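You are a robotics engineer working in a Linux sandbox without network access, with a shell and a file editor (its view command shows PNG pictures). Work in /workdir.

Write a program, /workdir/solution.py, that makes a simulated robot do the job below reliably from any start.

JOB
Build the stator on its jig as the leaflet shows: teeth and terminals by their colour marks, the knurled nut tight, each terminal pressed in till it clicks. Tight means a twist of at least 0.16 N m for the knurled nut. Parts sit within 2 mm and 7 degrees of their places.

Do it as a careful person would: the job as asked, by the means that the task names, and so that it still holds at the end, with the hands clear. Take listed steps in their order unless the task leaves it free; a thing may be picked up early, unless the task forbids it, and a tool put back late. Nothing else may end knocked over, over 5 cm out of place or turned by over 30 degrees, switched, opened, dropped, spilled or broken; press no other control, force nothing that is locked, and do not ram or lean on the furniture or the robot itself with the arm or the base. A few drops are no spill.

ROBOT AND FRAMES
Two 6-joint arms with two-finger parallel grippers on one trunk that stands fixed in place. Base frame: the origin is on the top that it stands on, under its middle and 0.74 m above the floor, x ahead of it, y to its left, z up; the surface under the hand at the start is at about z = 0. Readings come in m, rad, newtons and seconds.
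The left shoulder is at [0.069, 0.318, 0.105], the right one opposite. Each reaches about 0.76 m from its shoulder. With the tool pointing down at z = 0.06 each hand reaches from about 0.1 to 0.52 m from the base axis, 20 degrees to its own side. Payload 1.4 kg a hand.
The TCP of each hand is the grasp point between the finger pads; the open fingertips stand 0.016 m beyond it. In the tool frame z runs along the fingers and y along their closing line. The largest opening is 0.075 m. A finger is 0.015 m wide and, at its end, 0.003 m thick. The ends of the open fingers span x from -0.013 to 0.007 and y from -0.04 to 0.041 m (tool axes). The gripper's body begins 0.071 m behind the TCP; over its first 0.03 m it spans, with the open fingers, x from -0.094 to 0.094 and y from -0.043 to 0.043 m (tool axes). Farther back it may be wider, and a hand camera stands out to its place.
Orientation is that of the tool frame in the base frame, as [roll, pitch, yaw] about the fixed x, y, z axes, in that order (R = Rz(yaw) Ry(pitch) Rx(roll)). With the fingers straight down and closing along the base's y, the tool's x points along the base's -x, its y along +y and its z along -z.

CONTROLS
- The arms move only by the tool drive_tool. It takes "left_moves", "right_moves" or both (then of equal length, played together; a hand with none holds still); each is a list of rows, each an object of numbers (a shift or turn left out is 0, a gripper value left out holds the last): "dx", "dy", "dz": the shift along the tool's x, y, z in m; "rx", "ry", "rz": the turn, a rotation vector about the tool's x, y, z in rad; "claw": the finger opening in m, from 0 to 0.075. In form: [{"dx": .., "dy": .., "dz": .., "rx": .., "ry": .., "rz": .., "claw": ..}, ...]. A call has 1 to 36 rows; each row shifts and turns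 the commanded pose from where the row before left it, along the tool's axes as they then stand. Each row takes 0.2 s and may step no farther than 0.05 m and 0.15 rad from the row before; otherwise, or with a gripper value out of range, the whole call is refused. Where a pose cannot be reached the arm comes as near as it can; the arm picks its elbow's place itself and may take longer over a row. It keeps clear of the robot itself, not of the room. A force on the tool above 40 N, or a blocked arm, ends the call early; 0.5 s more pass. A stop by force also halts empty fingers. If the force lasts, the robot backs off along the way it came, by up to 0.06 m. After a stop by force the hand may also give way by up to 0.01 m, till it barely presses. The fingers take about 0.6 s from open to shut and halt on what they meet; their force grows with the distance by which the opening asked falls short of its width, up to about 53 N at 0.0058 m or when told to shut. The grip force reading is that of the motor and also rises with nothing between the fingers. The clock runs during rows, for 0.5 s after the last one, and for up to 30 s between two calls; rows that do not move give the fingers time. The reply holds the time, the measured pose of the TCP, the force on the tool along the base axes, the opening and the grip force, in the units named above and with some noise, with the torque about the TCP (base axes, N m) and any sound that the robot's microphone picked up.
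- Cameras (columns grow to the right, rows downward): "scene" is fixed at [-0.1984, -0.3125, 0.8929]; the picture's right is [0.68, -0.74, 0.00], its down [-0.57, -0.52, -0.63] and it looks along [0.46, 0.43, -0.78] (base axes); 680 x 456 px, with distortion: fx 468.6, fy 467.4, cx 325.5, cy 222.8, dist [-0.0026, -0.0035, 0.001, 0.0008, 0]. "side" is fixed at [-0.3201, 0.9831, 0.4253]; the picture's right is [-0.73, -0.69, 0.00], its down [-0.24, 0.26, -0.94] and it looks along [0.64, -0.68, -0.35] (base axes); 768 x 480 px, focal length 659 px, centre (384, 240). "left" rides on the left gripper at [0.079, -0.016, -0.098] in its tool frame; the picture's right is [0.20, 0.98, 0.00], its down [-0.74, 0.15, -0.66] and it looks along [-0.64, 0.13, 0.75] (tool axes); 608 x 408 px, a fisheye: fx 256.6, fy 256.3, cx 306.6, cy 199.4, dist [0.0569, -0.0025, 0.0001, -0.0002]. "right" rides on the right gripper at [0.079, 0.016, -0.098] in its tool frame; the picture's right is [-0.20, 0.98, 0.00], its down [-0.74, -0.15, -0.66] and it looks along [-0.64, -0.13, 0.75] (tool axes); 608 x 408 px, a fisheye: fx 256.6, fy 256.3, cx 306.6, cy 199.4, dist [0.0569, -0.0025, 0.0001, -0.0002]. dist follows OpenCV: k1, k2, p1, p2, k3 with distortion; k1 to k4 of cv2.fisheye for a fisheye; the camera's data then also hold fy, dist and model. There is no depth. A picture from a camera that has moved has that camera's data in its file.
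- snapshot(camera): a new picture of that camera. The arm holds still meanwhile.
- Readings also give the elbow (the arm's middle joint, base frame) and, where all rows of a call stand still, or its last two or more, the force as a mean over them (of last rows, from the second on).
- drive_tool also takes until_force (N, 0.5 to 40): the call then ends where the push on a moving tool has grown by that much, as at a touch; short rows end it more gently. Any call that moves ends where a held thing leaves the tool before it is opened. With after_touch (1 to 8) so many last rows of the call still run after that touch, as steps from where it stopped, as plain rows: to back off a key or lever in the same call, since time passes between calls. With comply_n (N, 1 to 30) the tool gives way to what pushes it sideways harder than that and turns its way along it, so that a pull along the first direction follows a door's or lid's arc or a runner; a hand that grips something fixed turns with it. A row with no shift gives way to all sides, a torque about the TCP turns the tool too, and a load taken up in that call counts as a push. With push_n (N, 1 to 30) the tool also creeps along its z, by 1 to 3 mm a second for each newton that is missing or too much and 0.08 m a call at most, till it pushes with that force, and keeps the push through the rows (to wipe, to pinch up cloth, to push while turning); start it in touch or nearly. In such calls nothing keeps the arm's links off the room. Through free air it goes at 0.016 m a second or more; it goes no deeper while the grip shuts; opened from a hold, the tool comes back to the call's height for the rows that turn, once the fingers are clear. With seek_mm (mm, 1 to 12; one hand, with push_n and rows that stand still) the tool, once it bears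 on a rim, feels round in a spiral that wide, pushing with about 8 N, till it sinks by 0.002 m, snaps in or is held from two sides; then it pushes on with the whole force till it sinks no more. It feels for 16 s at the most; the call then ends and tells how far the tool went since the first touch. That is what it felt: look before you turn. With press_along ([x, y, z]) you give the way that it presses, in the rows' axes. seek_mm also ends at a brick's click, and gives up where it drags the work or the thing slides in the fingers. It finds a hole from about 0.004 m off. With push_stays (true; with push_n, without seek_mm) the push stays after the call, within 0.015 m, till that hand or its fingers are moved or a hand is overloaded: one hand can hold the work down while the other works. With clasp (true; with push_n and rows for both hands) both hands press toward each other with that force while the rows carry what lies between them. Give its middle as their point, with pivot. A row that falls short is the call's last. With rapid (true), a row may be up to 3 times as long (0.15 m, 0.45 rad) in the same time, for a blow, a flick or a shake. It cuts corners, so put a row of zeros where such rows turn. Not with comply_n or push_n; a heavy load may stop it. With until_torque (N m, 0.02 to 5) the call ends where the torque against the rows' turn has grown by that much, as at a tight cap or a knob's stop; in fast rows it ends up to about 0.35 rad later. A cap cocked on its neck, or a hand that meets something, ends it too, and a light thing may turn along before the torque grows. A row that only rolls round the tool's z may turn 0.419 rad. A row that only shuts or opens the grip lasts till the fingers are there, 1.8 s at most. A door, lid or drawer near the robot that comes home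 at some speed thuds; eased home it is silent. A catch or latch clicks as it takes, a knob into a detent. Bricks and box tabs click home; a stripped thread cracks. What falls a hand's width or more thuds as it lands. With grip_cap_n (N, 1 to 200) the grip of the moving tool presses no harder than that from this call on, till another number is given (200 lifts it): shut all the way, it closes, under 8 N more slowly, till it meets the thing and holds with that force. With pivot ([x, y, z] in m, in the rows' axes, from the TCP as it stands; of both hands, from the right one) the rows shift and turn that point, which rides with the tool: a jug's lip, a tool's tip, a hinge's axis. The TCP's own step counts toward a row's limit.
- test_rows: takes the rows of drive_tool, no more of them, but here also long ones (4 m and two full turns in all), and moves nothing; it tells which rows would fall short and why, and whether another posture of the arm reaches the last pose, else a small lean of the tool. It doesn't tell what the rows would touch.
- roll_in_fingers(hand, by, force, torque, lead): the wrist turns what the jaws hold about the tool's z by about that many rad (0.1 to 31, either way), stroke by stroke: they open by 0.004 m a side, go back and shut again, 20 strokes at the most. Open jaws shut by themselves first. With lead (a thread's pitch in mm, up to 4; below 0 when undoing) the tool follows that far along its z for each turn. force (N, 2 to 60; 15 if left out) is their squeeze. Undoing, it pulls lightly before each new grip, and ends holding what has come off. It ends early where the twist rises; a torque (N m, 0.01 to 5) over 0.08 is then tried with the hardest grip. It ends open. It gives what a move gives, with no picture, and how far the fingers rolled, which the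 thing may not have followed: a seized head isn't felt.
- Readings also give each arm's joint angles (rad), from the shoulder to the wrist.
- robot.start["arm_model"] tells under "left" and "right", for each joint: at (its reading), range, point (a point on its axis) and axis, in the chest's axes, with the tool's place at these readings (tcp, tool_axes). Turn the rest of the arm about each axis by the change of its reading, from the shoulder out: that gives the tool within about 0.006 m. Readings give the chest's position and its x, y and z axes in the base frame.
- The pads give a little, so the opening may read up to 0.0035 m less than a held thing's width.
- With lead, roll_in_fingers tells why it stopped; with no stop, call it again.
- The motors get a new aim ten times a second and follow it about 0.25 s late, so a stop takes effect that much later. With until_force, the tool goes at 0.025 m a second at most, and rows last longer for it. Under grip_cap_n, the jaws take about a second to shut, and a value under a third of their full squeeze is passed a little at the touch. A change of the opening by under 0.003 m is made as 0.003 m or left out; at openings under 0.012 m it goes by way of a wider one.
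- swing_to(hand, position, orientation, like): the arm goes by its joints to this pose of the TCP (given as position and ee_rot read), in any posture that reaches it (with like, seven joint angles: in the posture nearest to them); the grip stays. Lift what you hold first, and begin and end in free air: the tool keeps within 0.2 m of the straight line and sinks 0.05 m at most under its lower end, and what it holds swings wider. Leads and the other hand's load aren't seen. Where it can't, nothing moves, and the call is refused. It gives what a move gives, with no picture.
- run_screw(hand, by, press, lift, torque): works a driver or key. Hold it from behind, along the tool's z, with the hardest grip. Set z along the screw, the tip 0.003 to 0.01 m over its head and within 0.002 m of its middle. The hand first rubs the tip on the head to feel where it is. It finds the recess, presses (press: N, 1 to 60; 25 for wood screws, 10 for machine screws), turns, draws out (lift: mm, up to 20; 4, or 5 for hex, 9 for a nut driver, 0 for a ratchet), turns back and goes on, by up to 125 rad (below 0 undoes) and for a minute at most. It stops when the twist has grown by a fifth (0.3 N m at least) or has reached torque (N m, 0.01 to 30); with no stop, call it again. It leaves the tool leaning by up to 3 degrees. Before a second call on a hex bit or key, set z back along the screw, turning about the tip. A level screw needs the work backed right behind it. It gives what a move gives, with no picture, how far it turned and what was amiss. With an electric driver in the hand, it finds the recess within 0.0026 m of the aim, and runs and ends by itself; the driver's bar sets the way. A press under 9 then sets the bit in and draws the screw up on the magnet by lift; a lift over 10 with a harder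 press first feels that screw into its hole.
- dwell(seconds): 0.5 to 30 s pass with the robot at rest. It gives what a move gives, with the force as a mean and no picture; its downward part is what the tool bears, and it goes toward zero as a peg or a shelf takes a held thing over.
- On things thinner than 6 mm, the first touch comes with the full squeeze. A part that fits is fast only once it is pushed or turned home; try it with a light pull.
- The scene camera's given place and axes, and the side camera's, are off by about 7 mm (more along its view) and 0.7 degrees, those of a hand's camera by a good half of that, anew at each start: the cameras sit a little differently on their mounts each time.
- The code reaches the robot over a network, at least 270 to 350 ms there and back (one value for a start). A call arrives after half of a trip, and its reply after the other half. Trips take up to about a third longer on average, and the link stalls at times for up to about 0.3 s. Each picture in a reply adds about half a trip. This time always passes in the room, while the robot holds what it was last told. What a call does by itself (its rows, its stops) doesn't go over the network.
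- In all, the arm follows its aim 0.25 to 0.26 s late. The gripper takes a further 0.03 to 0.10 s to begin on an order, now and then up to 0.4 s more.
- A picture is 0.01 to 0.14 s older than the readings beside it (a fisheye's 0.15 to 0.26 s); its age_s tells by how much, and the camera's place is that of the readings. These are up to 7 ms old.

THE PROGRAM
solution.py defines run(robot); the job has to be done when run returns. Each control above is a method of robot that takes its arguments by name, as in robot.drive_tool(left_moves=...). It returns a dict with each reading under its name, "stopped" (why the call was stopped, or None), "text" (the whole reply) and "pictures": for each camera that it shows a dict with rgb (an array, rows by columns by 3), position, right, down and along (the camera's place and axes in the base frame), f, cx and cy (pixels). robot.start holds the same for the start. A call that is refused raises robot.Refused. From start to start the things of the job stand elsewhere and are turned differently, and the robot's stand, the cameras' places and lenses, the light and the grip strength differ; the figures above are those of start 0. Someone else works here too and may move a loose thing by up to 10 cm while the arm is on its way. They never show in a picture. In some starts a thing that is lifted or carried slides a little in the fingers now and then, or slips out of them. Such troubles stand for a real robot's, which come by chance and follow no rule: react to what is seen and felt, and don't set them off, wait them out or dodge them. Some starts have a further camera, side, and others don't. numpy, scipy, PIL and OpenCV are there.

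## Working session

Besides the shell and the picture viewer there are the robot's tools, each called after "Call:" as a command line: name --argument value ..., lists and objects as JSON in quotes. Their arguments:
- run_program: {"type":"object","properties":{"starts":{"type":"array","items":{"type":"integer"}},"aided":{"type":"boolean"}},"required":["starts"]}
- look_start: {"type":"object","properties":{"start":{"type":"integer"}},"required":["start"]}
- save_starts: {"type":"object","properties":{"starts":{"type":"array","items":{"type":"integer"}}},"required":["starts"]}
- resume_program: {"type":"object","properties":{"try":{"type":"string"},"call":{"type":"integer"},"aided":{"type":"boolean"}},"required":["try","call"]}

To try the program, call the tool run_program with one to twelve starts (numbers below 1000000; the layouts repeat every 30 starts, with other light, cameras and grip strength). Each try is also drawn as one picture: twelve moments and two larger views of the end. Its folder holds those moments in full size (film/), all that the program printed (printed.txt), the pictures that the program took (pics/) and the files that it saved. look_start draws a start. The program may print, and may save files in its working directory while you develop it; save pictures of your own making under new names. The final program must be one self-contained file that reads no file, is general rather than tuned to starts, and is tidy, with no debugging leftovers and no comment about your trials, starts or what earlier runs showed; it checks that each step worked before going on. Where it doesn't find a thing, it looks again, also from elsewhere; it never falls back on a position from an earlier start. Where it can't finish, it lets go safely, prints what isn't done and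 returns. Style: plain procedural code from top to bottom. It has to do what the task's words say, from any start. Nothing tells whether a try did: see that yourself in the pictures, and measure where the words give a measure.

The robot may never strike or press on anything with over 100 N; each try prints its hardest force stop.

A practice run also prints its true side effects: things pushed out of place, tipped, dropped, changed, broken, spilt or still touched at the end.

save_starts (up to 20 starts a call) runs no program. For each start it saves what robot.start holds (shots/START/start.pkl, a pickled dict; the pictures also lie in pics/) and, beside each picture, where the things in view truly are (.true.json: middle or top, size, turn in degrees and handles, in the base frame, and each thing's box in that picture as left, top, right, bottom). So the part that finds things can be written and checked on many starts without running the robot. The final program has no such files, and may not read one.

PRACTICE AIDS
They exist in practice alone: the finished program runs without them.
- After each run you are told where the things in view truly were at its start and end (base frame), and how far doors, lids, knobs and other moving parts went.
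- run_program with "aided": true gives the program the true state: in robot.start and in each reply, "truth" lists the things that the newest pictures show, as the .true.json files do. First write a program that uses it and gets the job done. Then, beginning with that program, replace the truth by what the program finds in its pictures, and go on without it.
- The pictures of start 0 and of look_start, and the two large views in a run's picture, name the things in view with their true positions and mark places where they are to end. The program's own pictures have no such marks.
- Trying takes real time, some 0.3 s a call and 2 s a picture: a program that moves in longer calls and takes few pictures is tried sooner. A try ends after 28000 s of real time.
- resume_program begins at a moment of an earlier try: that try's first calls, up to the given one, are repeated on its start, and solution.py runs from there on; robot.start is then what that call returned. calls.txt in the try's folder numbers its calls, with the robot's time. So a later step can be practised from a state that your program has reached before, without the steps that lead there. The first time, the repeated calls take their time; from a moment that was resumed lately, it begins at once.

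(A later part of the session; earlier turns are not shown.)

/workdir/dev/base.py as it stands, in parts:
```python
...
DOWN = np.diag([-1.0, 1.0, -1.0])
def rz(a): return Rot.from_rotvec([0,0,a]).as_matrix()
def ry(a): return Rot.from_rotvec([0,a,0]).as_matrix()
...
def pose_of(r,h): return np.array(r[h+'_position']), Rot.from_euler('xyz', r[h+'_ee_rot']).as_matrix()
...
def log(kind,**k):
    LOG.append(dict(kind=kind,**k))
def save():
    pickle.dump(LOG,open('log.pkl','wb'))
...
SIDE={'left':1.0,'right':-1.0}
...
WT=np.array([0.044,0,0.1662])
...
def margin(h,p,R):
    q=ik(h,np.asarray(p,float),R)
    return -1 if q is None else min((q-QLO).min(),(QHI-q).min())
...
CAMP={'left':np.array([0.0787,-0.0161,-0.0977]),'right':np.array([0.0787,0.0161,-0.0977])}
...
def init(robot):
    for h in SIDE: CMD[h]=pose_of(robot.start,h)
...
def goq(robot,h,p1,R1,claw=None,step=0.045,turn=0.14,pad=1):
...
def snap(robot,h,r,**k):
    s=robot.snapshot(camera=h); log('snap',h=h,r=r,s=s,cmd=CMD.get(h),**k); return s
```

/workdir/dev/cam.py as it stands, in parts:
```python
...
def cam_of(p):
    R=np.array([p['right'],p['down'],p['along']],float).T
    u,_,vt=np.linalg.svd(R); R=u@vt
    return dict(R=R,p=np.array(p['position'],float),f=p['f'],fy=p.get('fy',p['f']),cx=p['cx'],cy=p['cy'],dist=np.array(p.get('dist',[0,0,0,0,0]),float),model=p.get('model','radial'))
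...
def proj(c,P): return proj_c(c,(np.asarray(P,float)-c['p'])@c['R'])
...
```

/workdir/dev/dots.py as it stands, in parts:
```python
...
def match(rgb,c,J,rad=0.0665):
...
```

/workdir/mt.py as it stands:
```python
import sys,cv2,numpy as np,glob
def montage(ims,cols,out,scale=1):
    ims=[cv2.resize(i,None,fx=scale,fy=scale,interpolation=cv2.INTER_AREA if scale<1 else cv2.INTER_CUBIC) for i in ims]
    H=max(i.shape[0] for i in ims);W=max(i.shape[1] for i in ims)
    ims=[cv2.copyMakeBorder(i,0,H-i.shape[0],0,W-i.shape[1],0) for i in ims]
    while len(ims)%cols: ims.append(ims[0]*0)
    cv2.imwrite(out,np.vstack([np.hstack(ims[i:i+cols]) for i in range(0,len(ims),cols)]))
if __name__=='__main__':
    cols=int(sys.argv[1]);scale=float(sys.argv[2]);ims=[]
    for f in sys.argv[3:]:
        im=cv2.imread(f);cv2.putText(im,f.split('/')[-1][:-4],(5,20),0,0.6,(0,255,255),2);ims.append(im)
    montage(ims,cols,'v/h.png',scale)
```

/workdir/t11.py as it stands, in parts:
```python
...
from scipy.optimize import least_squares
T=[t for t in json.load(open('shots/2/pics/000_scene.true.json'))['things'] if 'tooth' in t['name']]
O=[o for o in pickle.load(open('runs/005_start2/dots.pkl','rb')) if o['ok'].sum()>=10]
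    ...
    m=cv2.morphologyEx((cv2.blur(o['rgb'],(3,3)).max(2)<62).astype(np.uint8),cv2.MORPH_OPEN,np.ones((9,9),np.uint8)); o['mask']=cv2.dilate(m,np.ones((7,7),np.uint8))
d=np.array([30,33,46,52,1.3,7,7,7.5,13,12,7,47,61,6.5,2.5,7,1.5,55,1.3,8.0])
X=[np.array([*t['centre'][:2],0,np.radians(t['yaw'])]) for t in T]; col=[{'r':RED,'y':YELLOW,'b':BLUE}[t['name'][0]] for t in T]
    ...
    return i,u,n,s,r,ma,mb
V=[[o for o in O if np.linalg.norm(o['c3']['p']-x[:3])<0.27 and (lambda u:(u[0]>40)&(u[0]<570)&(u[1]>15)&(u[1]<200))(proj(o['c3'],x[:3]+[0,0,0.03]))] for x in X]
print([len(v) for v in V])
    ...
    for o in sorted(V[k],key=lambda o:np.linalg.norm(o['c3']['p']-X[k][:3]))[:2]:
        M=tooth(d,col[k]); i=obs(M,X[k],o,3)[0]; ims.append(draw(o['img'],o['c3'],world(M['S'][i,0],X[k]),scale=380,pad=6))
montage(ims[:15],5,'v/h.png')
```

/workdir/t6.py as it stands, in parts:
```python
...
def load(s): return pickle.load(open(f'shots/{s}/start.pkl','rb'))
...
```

View /workdir/v/h.png

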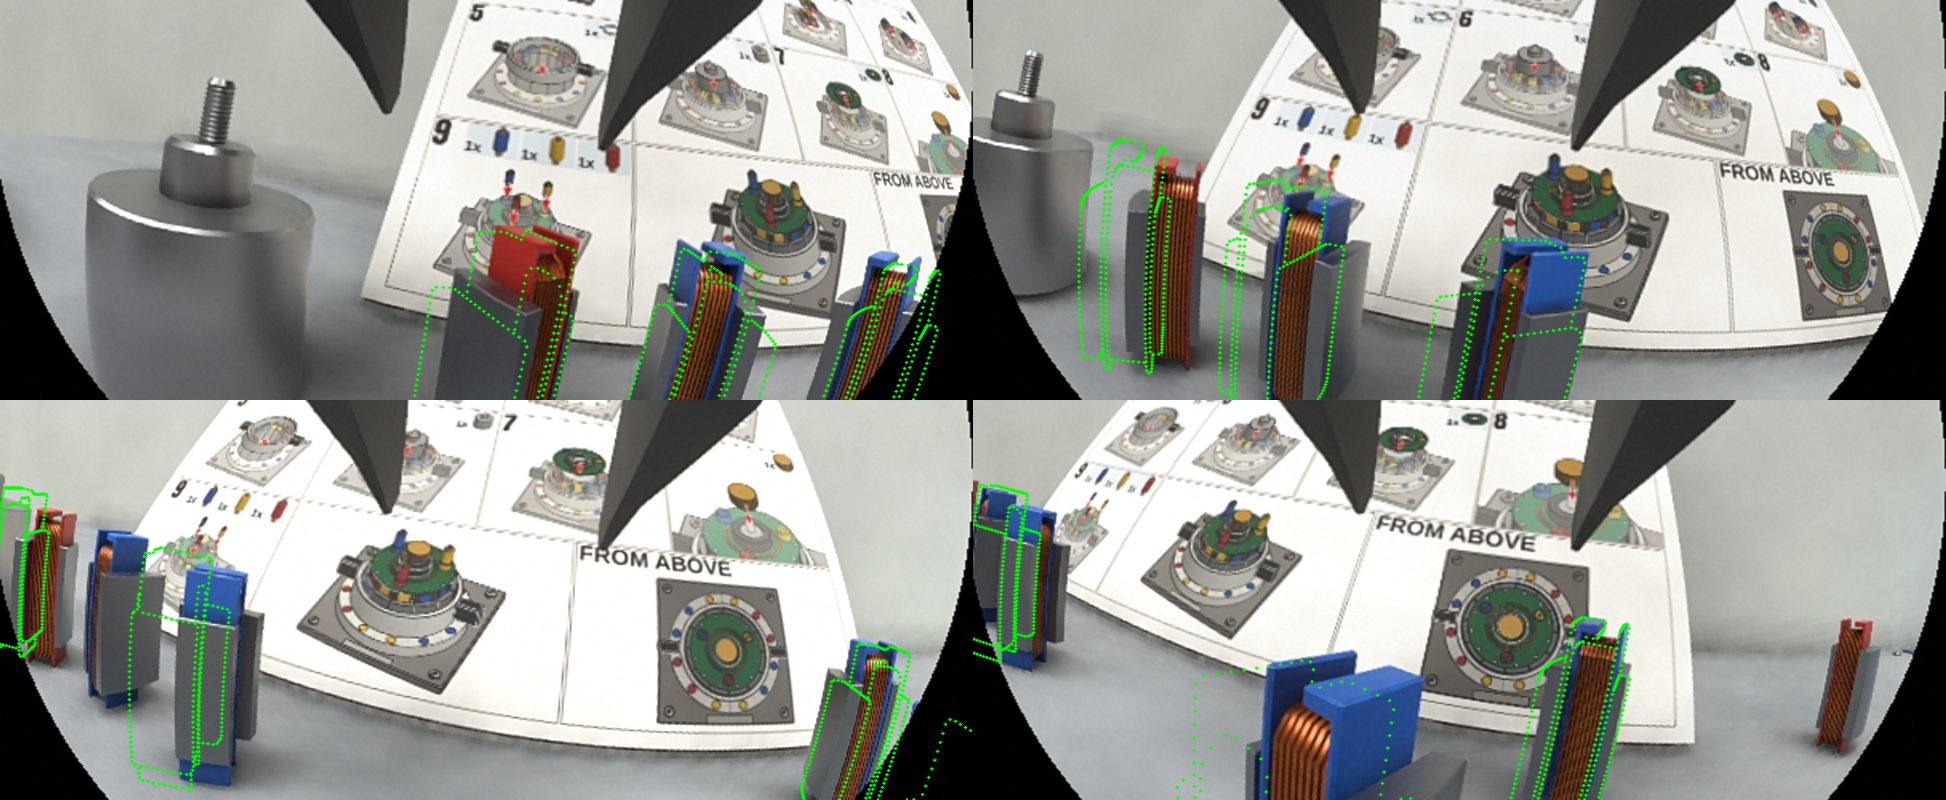

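```bash
cd /workdir; cat > dev/e4.py <<'E'
def aim(h,target,dist,az,tilt,roll=0.0,off=-0.25):
    R=rz(az)@ry(-tilt)@rz(roll)@DOWN
    d=R@np.array([off,0,1.0]); d/=np.linalg.norm(d)
    c=np.array(target)-d*dist
    return c-R@CAMP[h],R
def run(robot):
    init(robot)
    TT=[np.array(t['centre']) for t in robot.start['truth'] if 'tooth' in t['name'] or 'mandrel' in t['name']]
    def go(h,p,R,claw=None,pic=True,**k):
        m=margin(h,np.array(p),R)
        if m<0.01: print('skip',h,p,m); return
        r=goq(robot,h,p,R,claw=claw,pad=1)
        if pic: snap(robot,h,r,**k)
        return r
    go('right',[0.33,-0.3,0.17],ry(-0.1)@DOWN,pic=False)
    go('left',[0.25,0.55,0.2],rz(0.9)@ry(-0.3)@DOWN,pic=False)
    go('left',[0.3,0.3,0.22],ry(-0.3)@DOWN,pic=False)
    Rl=rz(-np.pi/2)@ry(-0.95)@DOWN
    go('left',[0.22,0.04,0.25],Rl,pic=False)
    for yaw,claw in ((0,0.013),(np.pi/2,0.03)):
        R=rz(yaw)@DOWN
        r=go('right',np.array([0.24,-0.09,0.33])+R@WT-[0,0,0.0],R,claw=claw,pic=False)
        snap(robot,'left',r,name='hand')
    go('left',[0.3,0.3,0.25],ry(-0.5)@DOWN,pic=False)
    go('right',[0.33,-0.3,0.2],ry(-0.5)@DOWN,claw=0.075,pic=False)
    def shot(h,name,t,dist,tilt,off,daz=(0,)):
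        az0=np.arctan2(t[1]-0.3*SIDE[h],t[0]-0.06)
        for da in daz:
            p,R=aim(h,t,dist,az0+da,tilt,off=off); c=p+R@CAMP[h]
            if min(np.hypot(*(c-x)[:2]) for x in TT)<0.05 and c[2]<0.11: print('near',name); continue
            if min(np.hypot(*(p-x)[:2]) for x in TT)<0.07 and p[2]<0.09: print('near tcp',name); continue
            if margin(h,p,R)<0.01: print('far',name); continue
            up=p+[0,0,max(0,0.135-min(c[2],p[2]))]
            if margin(h,up,R)<0.01: print('far up',name); continue
            go(h,up,R,pic=False); go(h,p,R,name=name); go(h,up,R,pic=False)
    for t in ((0.349,0.102),(0.341,0.345),(0.411,0.129),(0.455,0.284),(0.169,0.434),(0.156,0.506)):
        shot('left','tooth',(*t,0.03),0.1,0.8,-0.4,(-0.5,0.5))
    shot('left','mandrel',(0.448,0.461,0.045),0.14,0.8,-0.4)
    shot('left','sleeve',(0.381,0.62,0.015),0.16,0.7,-0.4)
    shot('left','sleeve',(0.381,0.62,0.015),0.19,0.1,-0.4)
    shot('left','jig',(0.285,0.235,0.02),0.11,0.7,-0.4)
    shot('left','jig',(0.285,0.235,0.02),0.16,0.0,-0.4,(0,0.8))
    go('left',[0.3,0.3,0.25],ry(-0.5)@DOWN,pic=False)
    shot('right','board',(0.417,-0.02,0.01),0.11,0.8,-0.35,(-0.4,))
    shot('right','board',(0.417,-0.02,0.01),0.19,0.2,-0.35,(-0.4,))
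    shot('right','nut',(0.341,-0.177,0.01),0.09,0.85,-0.3)
    shot('right','holder',(0.27,-0.135,0.01),0.11,0.8,-0.35)
    shot('right','term',(0.165,-0.035,0.005),0.08,0.8,-0.25)
    save()
E
cat dev/base.py dev/e4.py > solution.py
```

```text
(no output)
```

Call:
run_program --starts '[0]' --aided true

```text
start 0: the program ran to its end; ended at 80 s after 47 calls; force stops 0; side effects: none; picture: runs/007_start0/film.png
truly, at the start (base frame, m): red wound tooth middle [0.349, 0.102, 0.031], turned -34.0 degrees; red wound tooth middle [0.156, 0.506, 0.031], turned -48.0 degrees; yellow wound tooth middle [0.073, 0.072, 0.031], turned -67.0 degrees; yellow wound tooth middle [0.341, 0.345, 0.031], turned 34.0 degrees; blue wound tooth middle [0.482, 0.086, 0.031], turned 68.0 degrees; blue wound tooth middle [0.455, 0.284, 0.031], turned 31.0 degrees; red wound tooth middle [0.454, 0.381, 0.031], turned 131.0 degrees; red wound tooth middle [0.522, -0.056, 0.031], turned -151.0 degrees; yellow wound tooth middle [0.169, 0.434, 0.031], turned -169.0 degrees; yellow wound tooth middle [0.328, 0.014, 0.031], turned 7.0 degrees; blue wound tooth middle [0.461, 0.336, 0.031], turned -91.0 degrees; blue wound tooth middle [0.411, 0.129, 0.031], turned -113.0 degrees; stator sleeve middle [0.381, 0.62, 0.015], turned 32.0 degrees; centring mandrel middle [0.448, 0.461, 0.041], turned -89.0 degrees; connection board middle [0.417, -0.02, 0.008], turned -85.0 degrees; knurled nut middle [0.341, -0.177, 0.01], turned -69.0 degrees
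truly, at the end (base frame, m): red wound tooth middle [0.349, 0.102, 0.031], turned -34.0 degrees; red wound tooth middle [0.156, 0.506, 0.031], turned -48.0 degrees; yellow wound tooth middle [0.073, 0.072, 0.031], turned -67.0 degrees; yellow wound tooth middle [0.341, 0.345, 0.031], turned 34.0 degrees; blue wound tooth middle [0.482, 0.086, 0.031], turned 68.0 degrees; blue wound tooth middle [0.455, 0.284, 0.031], turned 31.0 degrees; red wound tooth middle [0.454, 0.381, 0.031], turned 131.0 degrees; red wound tooth middle [0.522, -0.056, 0.031], turned -151.0 degrees; yellow wound tooth middle [0.169, 0.434, 0.031], turned -169.0 degrees; yellow wound tooth middle [0.328, 0.014, 0.031], turned 7.0 degrees; blue wound tooth middle [0.461, 0.336, 0.031], turned -91.0 degrees; blue wound tooth middle [0.411, 0.129, 0.031], turned -113.0 degrees; stator sleeve middle [0.381, 0.62, 0.015], turned 32.0 degrees; centring mandrel middle [0.448, 0.461, 0.041], turned -89.0 degrees; connection board middle [0.417, -0.02, 0.008], turned -85.0 degrees; knurled nut middle [0.341, -0.177, 0.01], turned -69.0 degrees
near tcp tooth
near tcp tooth
near tcp tooth
near tcp tooth
near tcp tooth
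near tooth
near tooth
near tcp tooth
near tcp tooth
near tcp tooth
near tcp tooth
near tooth
near tcp mandrel
far sleeve
```

```bash
cd /workdir; ls runs; ls runs/007_start0/pics/*.png | xargs -n1 basename | tr '\n' ' '; python3 mt.py 4 0.8 $(ls runs/007_start0/pics/*.png | grep -v 000_)
```

```text
002_start1
004_start0
005_start2
006_start0
007_start0
000_left.png 000_right.png 000_scene.png 000_side.png 008_left.png 010_left.png 017_left.png 022_left.png 027_left.png 032_left.png 038_right.png 043_right.png 048_right.png 053_right.png 058_right.png 
```

View /workdir/v/h.png

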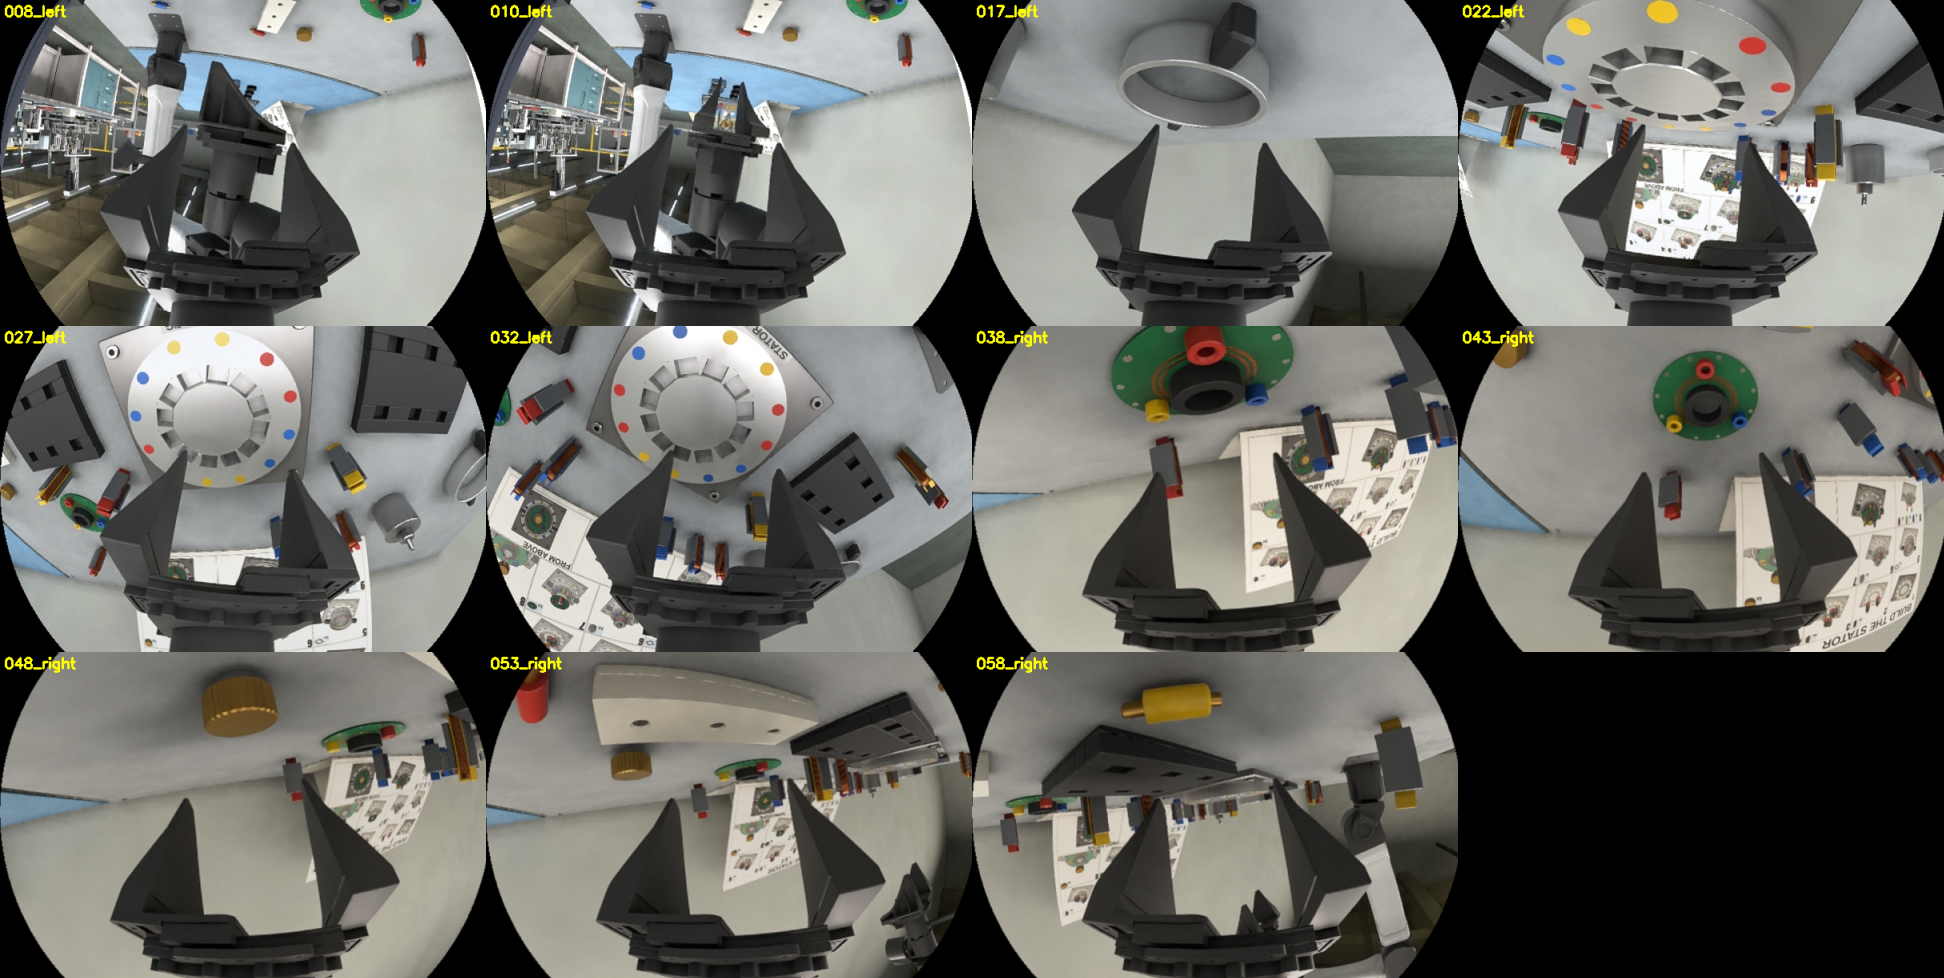

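```bash
cd /workdir; cat > t12.py <<'E'
import sys; sys.path.insert(0,'dev')
from base import *
from cam import *
from dots import *
from mt import montage
L=pickle.load(open('runs/007_start0/log.pkl','rb'))
S=[e for e in L if e['kind']=='snap']
def ortho(rgb,c,o,ax,ay,xr,yr,res,grid=0.01,gam=1):
    xs=np.arange(*xr,res);ys=np.arange(*yr,res)
    P=o+xs[None,:,None]*np.array(ax)+ys[:,None,None]*np.array(ay)
    m=proj(c,P).astype(np.float32)
    im=cv2.remap(rgb[:,:,::-1],m[...,0],m[...,1],cv2.INTER_CUBIC)
    im=(255*(im/255.)**gam).astype(np.uint8)
    for x in np.arange(np.ceil(xr[0]/grid)*grid,xr[1],grid):
        for z in np.arange(np.ceil(yr[0]/grid)*grid,yr[1],grid):
            cv2.drawMarker(im,(int(round((x-xr[0])/res)),int(round((z-yr[0])/res))),(255,0,255) if abs(x)>1e-4 and abs(z)>1e-4 else (0,0,255),0,4)
    return im
if __name__=='__main__':
  ims=[]
  for e,a in ((S[0],0),(S[1],1)):
    p=e['s']['pictures']['left'];c=cam_of(p);pt,Rt=pose_of(e['r'],'right')
    ims.append(ortho(p['rgb'],c,pt+(Rt[:,0]*-0.044 if a else 0),Rt[:,a],Rt[:,2],(-0.13,0.11) if a==0 else (-0.1,0.1),(-0.22,0.04),0.0003,gam=0.55))
  montage(ims,2,'v/h.png')
  ims=[]
  for e in S[3:6]:
    p=e['s']['pictures']['left'];c=cam_of(p);J=np.array([0.285,0.235,0.022])
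    m=match(p['rgb'],c,J,0.065)
    if m is None: continue
    print(m[0].sum(),m[3])
    ims.append(ortho(p['rgb'],m[2],J,(0,-1,0),(-1,0,0),(-0.06,0.06),(-0.06,0.06),0.000125))
  montage(ims,2,'v/h2.png')
E
python3 t12.py
```

```text
10 0.07307145605372083
11 0.07674543128006185
11 0.09867421298585308
```

View /workdir/v/h.png

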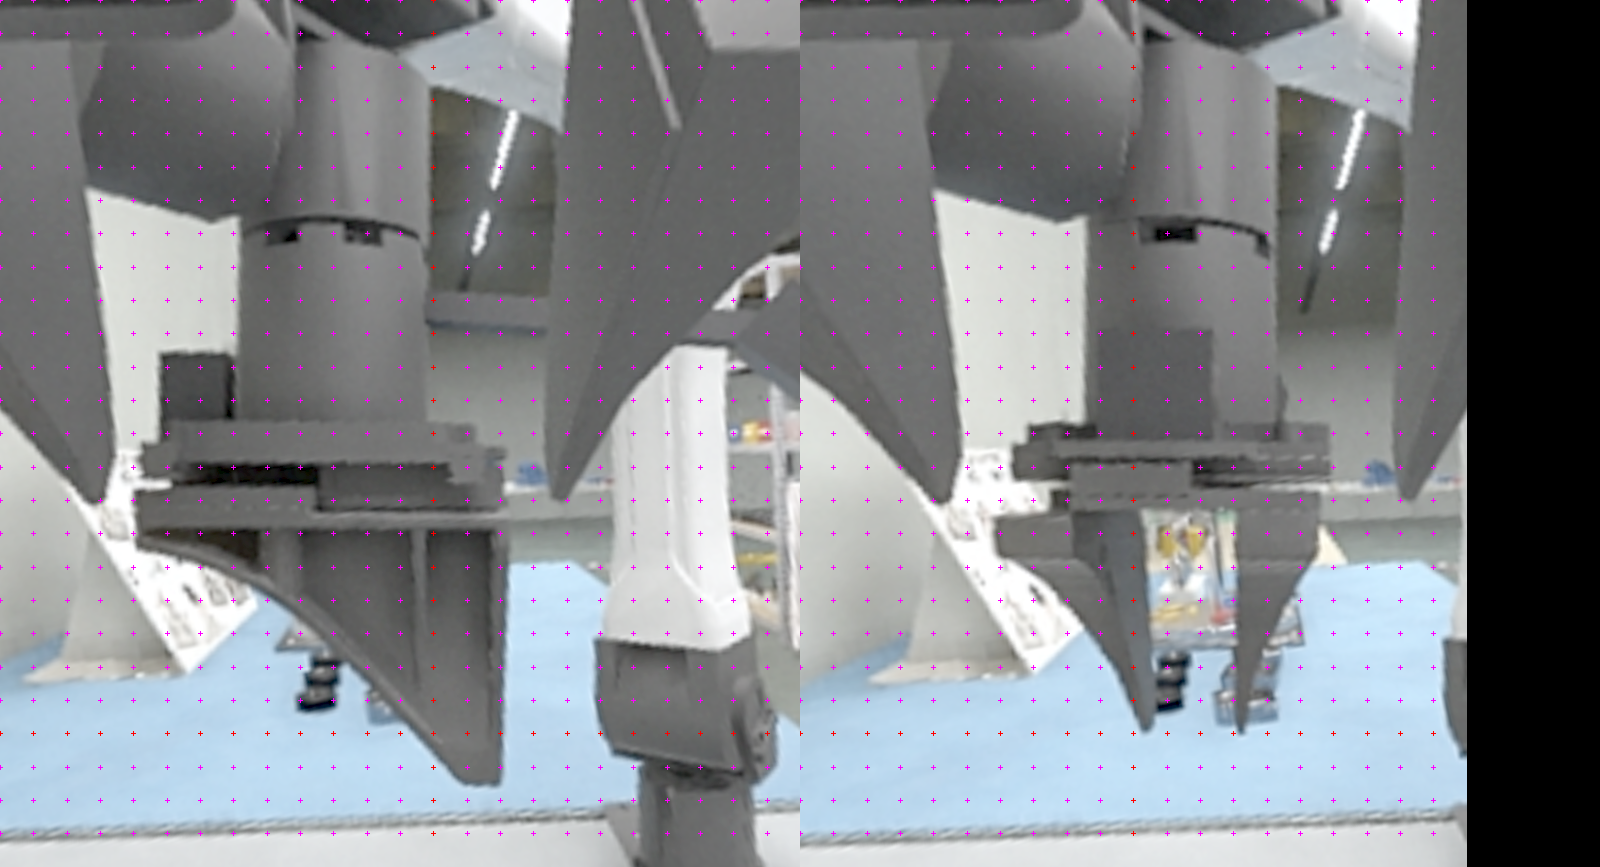

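View /workdir/v/h2.png

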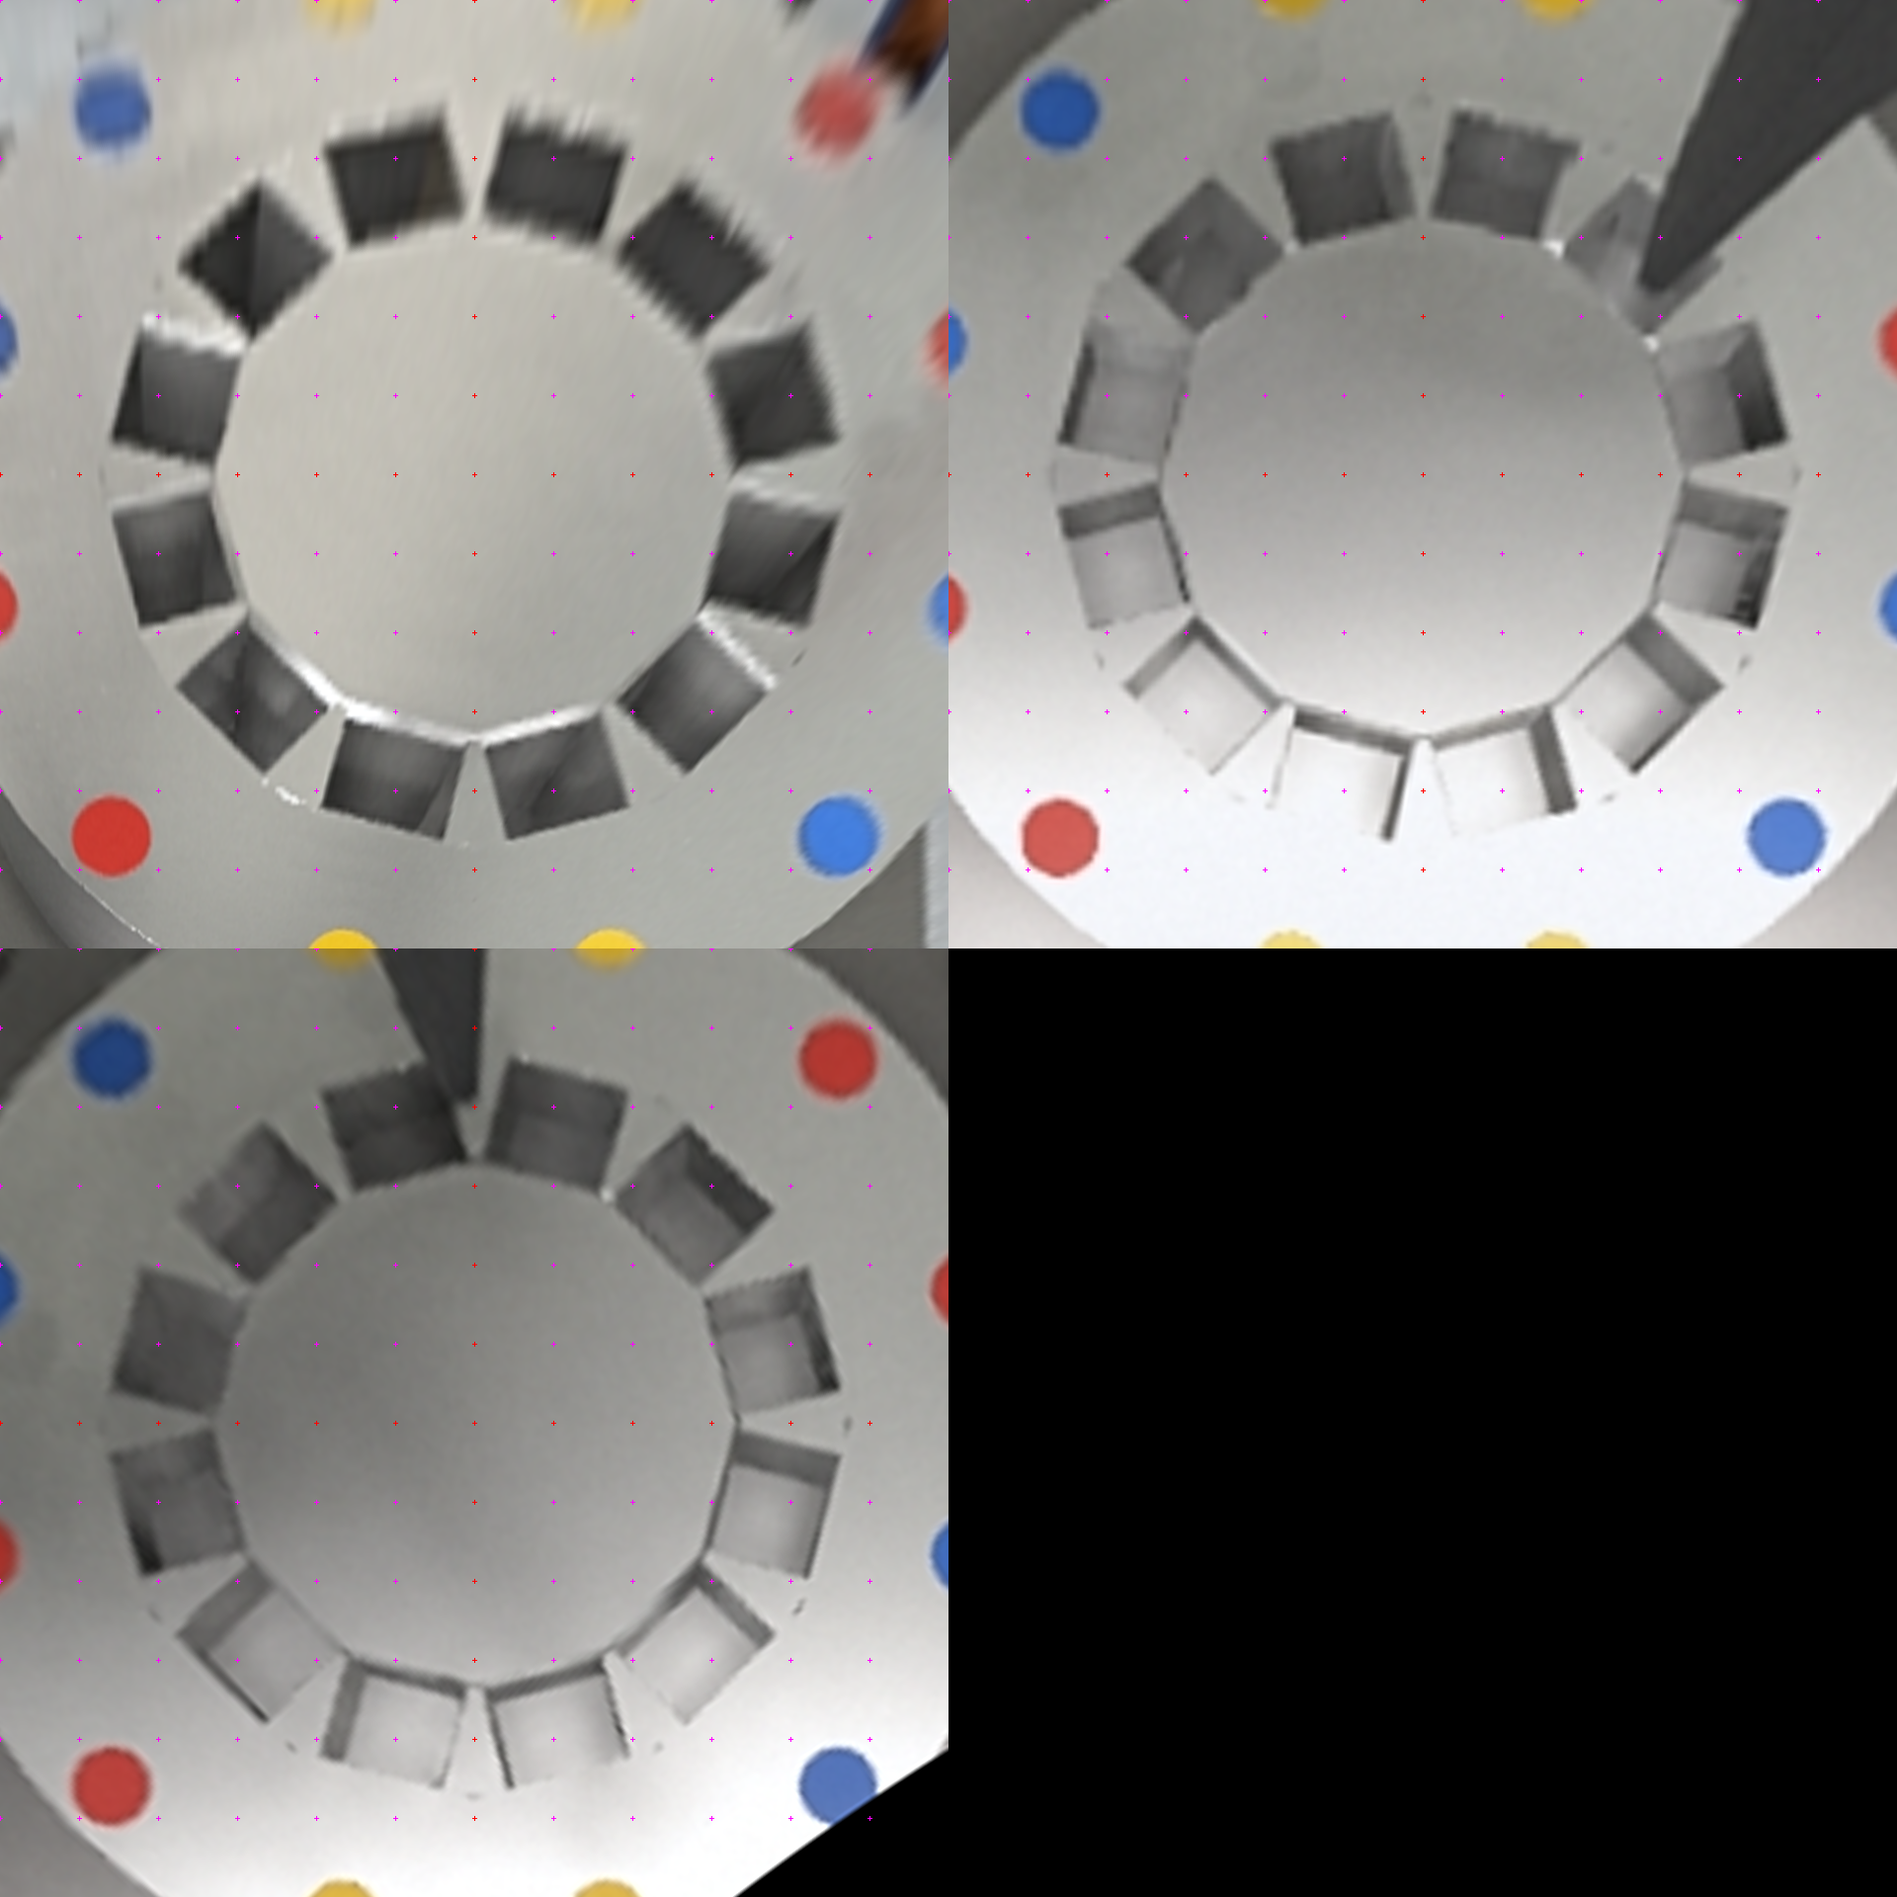

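```bash
cd /workdir; python3 - <<'E'
s=open('t11.py').read()
a=s.index("T=[t for"); b=s.index("d=np.array([30")
s=s[:a]+'''from dots import match
T=[];O=[]
for st,runs,J in ((2,['005_start2'],[0.28,0.022,0.022]),(0,['006_start0','007_start0'],[0.285,0.232,0.022])):
  J=np.array(J)
  T+=[dict(t,st=st) for t in json.load(open(f'shots/{st}/pics/000_scene.true.json'))['things'] if 'tooth' in t['name']]
  for run in runs:
    for e in pickle.load(open(f'runs/{run}/log.pkl','rb')):
        if e['kind']!='snap': continue
        p=list(e['s']['pictures'].values())[0]
        try: m=match(p['rgb'],cam_of(p),J,0.065)
        except Exception: m=None
        if m is None or m[0].sum()<9 or m[3]>0.15: continue
        o=dict(st=st,c3=m[2],img=p['rgb'].astype(np.float32),rgb=p['rgb'])
        m=cv2.morphologyEx((cv2.blur(o['rgb'],(3,3)).max(2)<62).astype(np.uint8),cv2.MORPH_OPEN,np.ones((13,13),np.uint8)); o['mask']=cv2.dilate(m,np.ones((5,5),np.uint8))
        O.append(o)
'''+s[b:]
s=s.replace("V=[[o for o in O if np.linalg.norm(o['c3']['p']-x[:3])<0.27","V=[[o for o in O if o['st']==t['st'] and np.linalg.norm(o['c3']['p']-x[:3])<0.33").replace("(u[1]<200))(proj(o['c3'],x[:3]+[0,0,0.03]))] for x in X]","(u[1]<260))(proj(o['c3'],x[:3]+[0,0,0.03]))] for x,t in zip(X,T)]").replace("<4:","<3:").replace(">=4",">=3")
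s=s.replace("[30,33,46,52,1.3,7,7,7.5,13,12,7,47,61,6.5,2.5,7,1.5,55,1.3,8.0]","[30,32.8,45.2,51,1.3,7,7,7.5,13,12,7,47,61,6.5,2.5,7,1.5,55,1.3,8.0]").replace("ims[:15],5","ims[-18:],6").replace("scale=380","scale=330")
open('t11.py','w').write(s)
E
time python3 t11.py
```

```text
[3, 8, 0, 6, 3, 3, 15, 9, 17, 0, 3, 1, 3, 0, 0, 3, 0, 1, 2, 0, 1, 2, 1, 3]
0 [-9.3 -2.3 -1.   0. ]
1 [-10.  -3.  -1.   0.]
3 [-10.   -2.3  -2.    0. ]
4 [-5.1 -4.4 -4.   0. ]
5 [-10.   -2.3  -3.    0. ]
6 [-10.  -3.   0.   0.]
7 [-9.3 -3.  -1.   0. ]
8 [-10.  -3.  -1.   0.]
10 [-10.  -3.  -1.   0.]
12 [-4.4  7.5 -1.   0. ]
15 [-2.3  8.2 -3.   0. ]
23 [-7.9  8.9  0.   0. ]
0 0.603 
1 0.481 
2 0.473 
3 0.333 
4 0.294 
5 0.271 
6 0.269 {'r0': 30.32, 'r1': 32.6, 'r2': 45.45, 'r3': 51.74, 'fl': 2.03, 'hi': 7.06, 'ho': 7.23, 'hs': 7.21, 'hb': 12.75, 'hb2': 11.61, 'z0': 8.56, 'z1': 48.19, 'H': 59.98, 'capl': 5.66, 'capt': 1.46, 'cw': 5.72, 'cz0': 1.32, 'cz1': 55.92, 'fl2': 1.91, 'hs2': 7.51}
7 0.269 {'r0': 30.33, 'r1': 32.61, 'r2': 45.45, 'r3': 51.74, 'fl': 2.03, 'hi': 7.07, 'ho': 7.24, 'hs': 7.22, 'hb': 12.75, 'hb2': 11.61, 'z0': 8.59, 'z1': 48.22, 'H': 60.01, 'capl': 5.66, 'capt': 1.45, 'cw': 5.67, 'cz0': 1.31, 'cz1': 55.97, 'fl2': 1.9, 'hs2': 7.49}
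[0.06, -0.123, 0.031] -10.0 [-9.2 -2.2 -2.2] -10.9
[0.368, 0.187, 0.031] -6.0 [-10.5  -2.4  -1.1] -5.8
[0.134, 0.163, 0.031] 54.0 [-10.4  -2.7  -1.3] 54.4
[0.398, -0.113, 0.031] 127.0 [-9.2 -3.3 -1.7] 128.4
[0.144, 0.264, 0.031] -148.0 [-9.4 -2.9 -0.8] -147.5
[0.371, 0.138, 0.031] -49.0 [-9.7 -2.6 -1.2] -49.2
[0.133, -0.117, 0.031] 14.0 [-9.7 -2.6 -1.4] 14.2
[0.389, 0.065, 0.031] 100.0 [-10.3  -3.2  -1.4] 99.7
[0.428, -0.056, 0.031] 51.0 [-10.   -3.1  -2. ] 50.6
[0.349, 0.102, 0.031] -34.0 [-5.1  7.3 -1.3] -33.4
[0.341, 0.345, 0.031] 34.0 [-5.3  6.5 -0.8] 34.0
[0.411, 0.129, 0.031] -113.0 [-5.3  7.3 -1.5] -113.5
real	0m8.431s
user	0m10.772s
sys	0m0.676s
```

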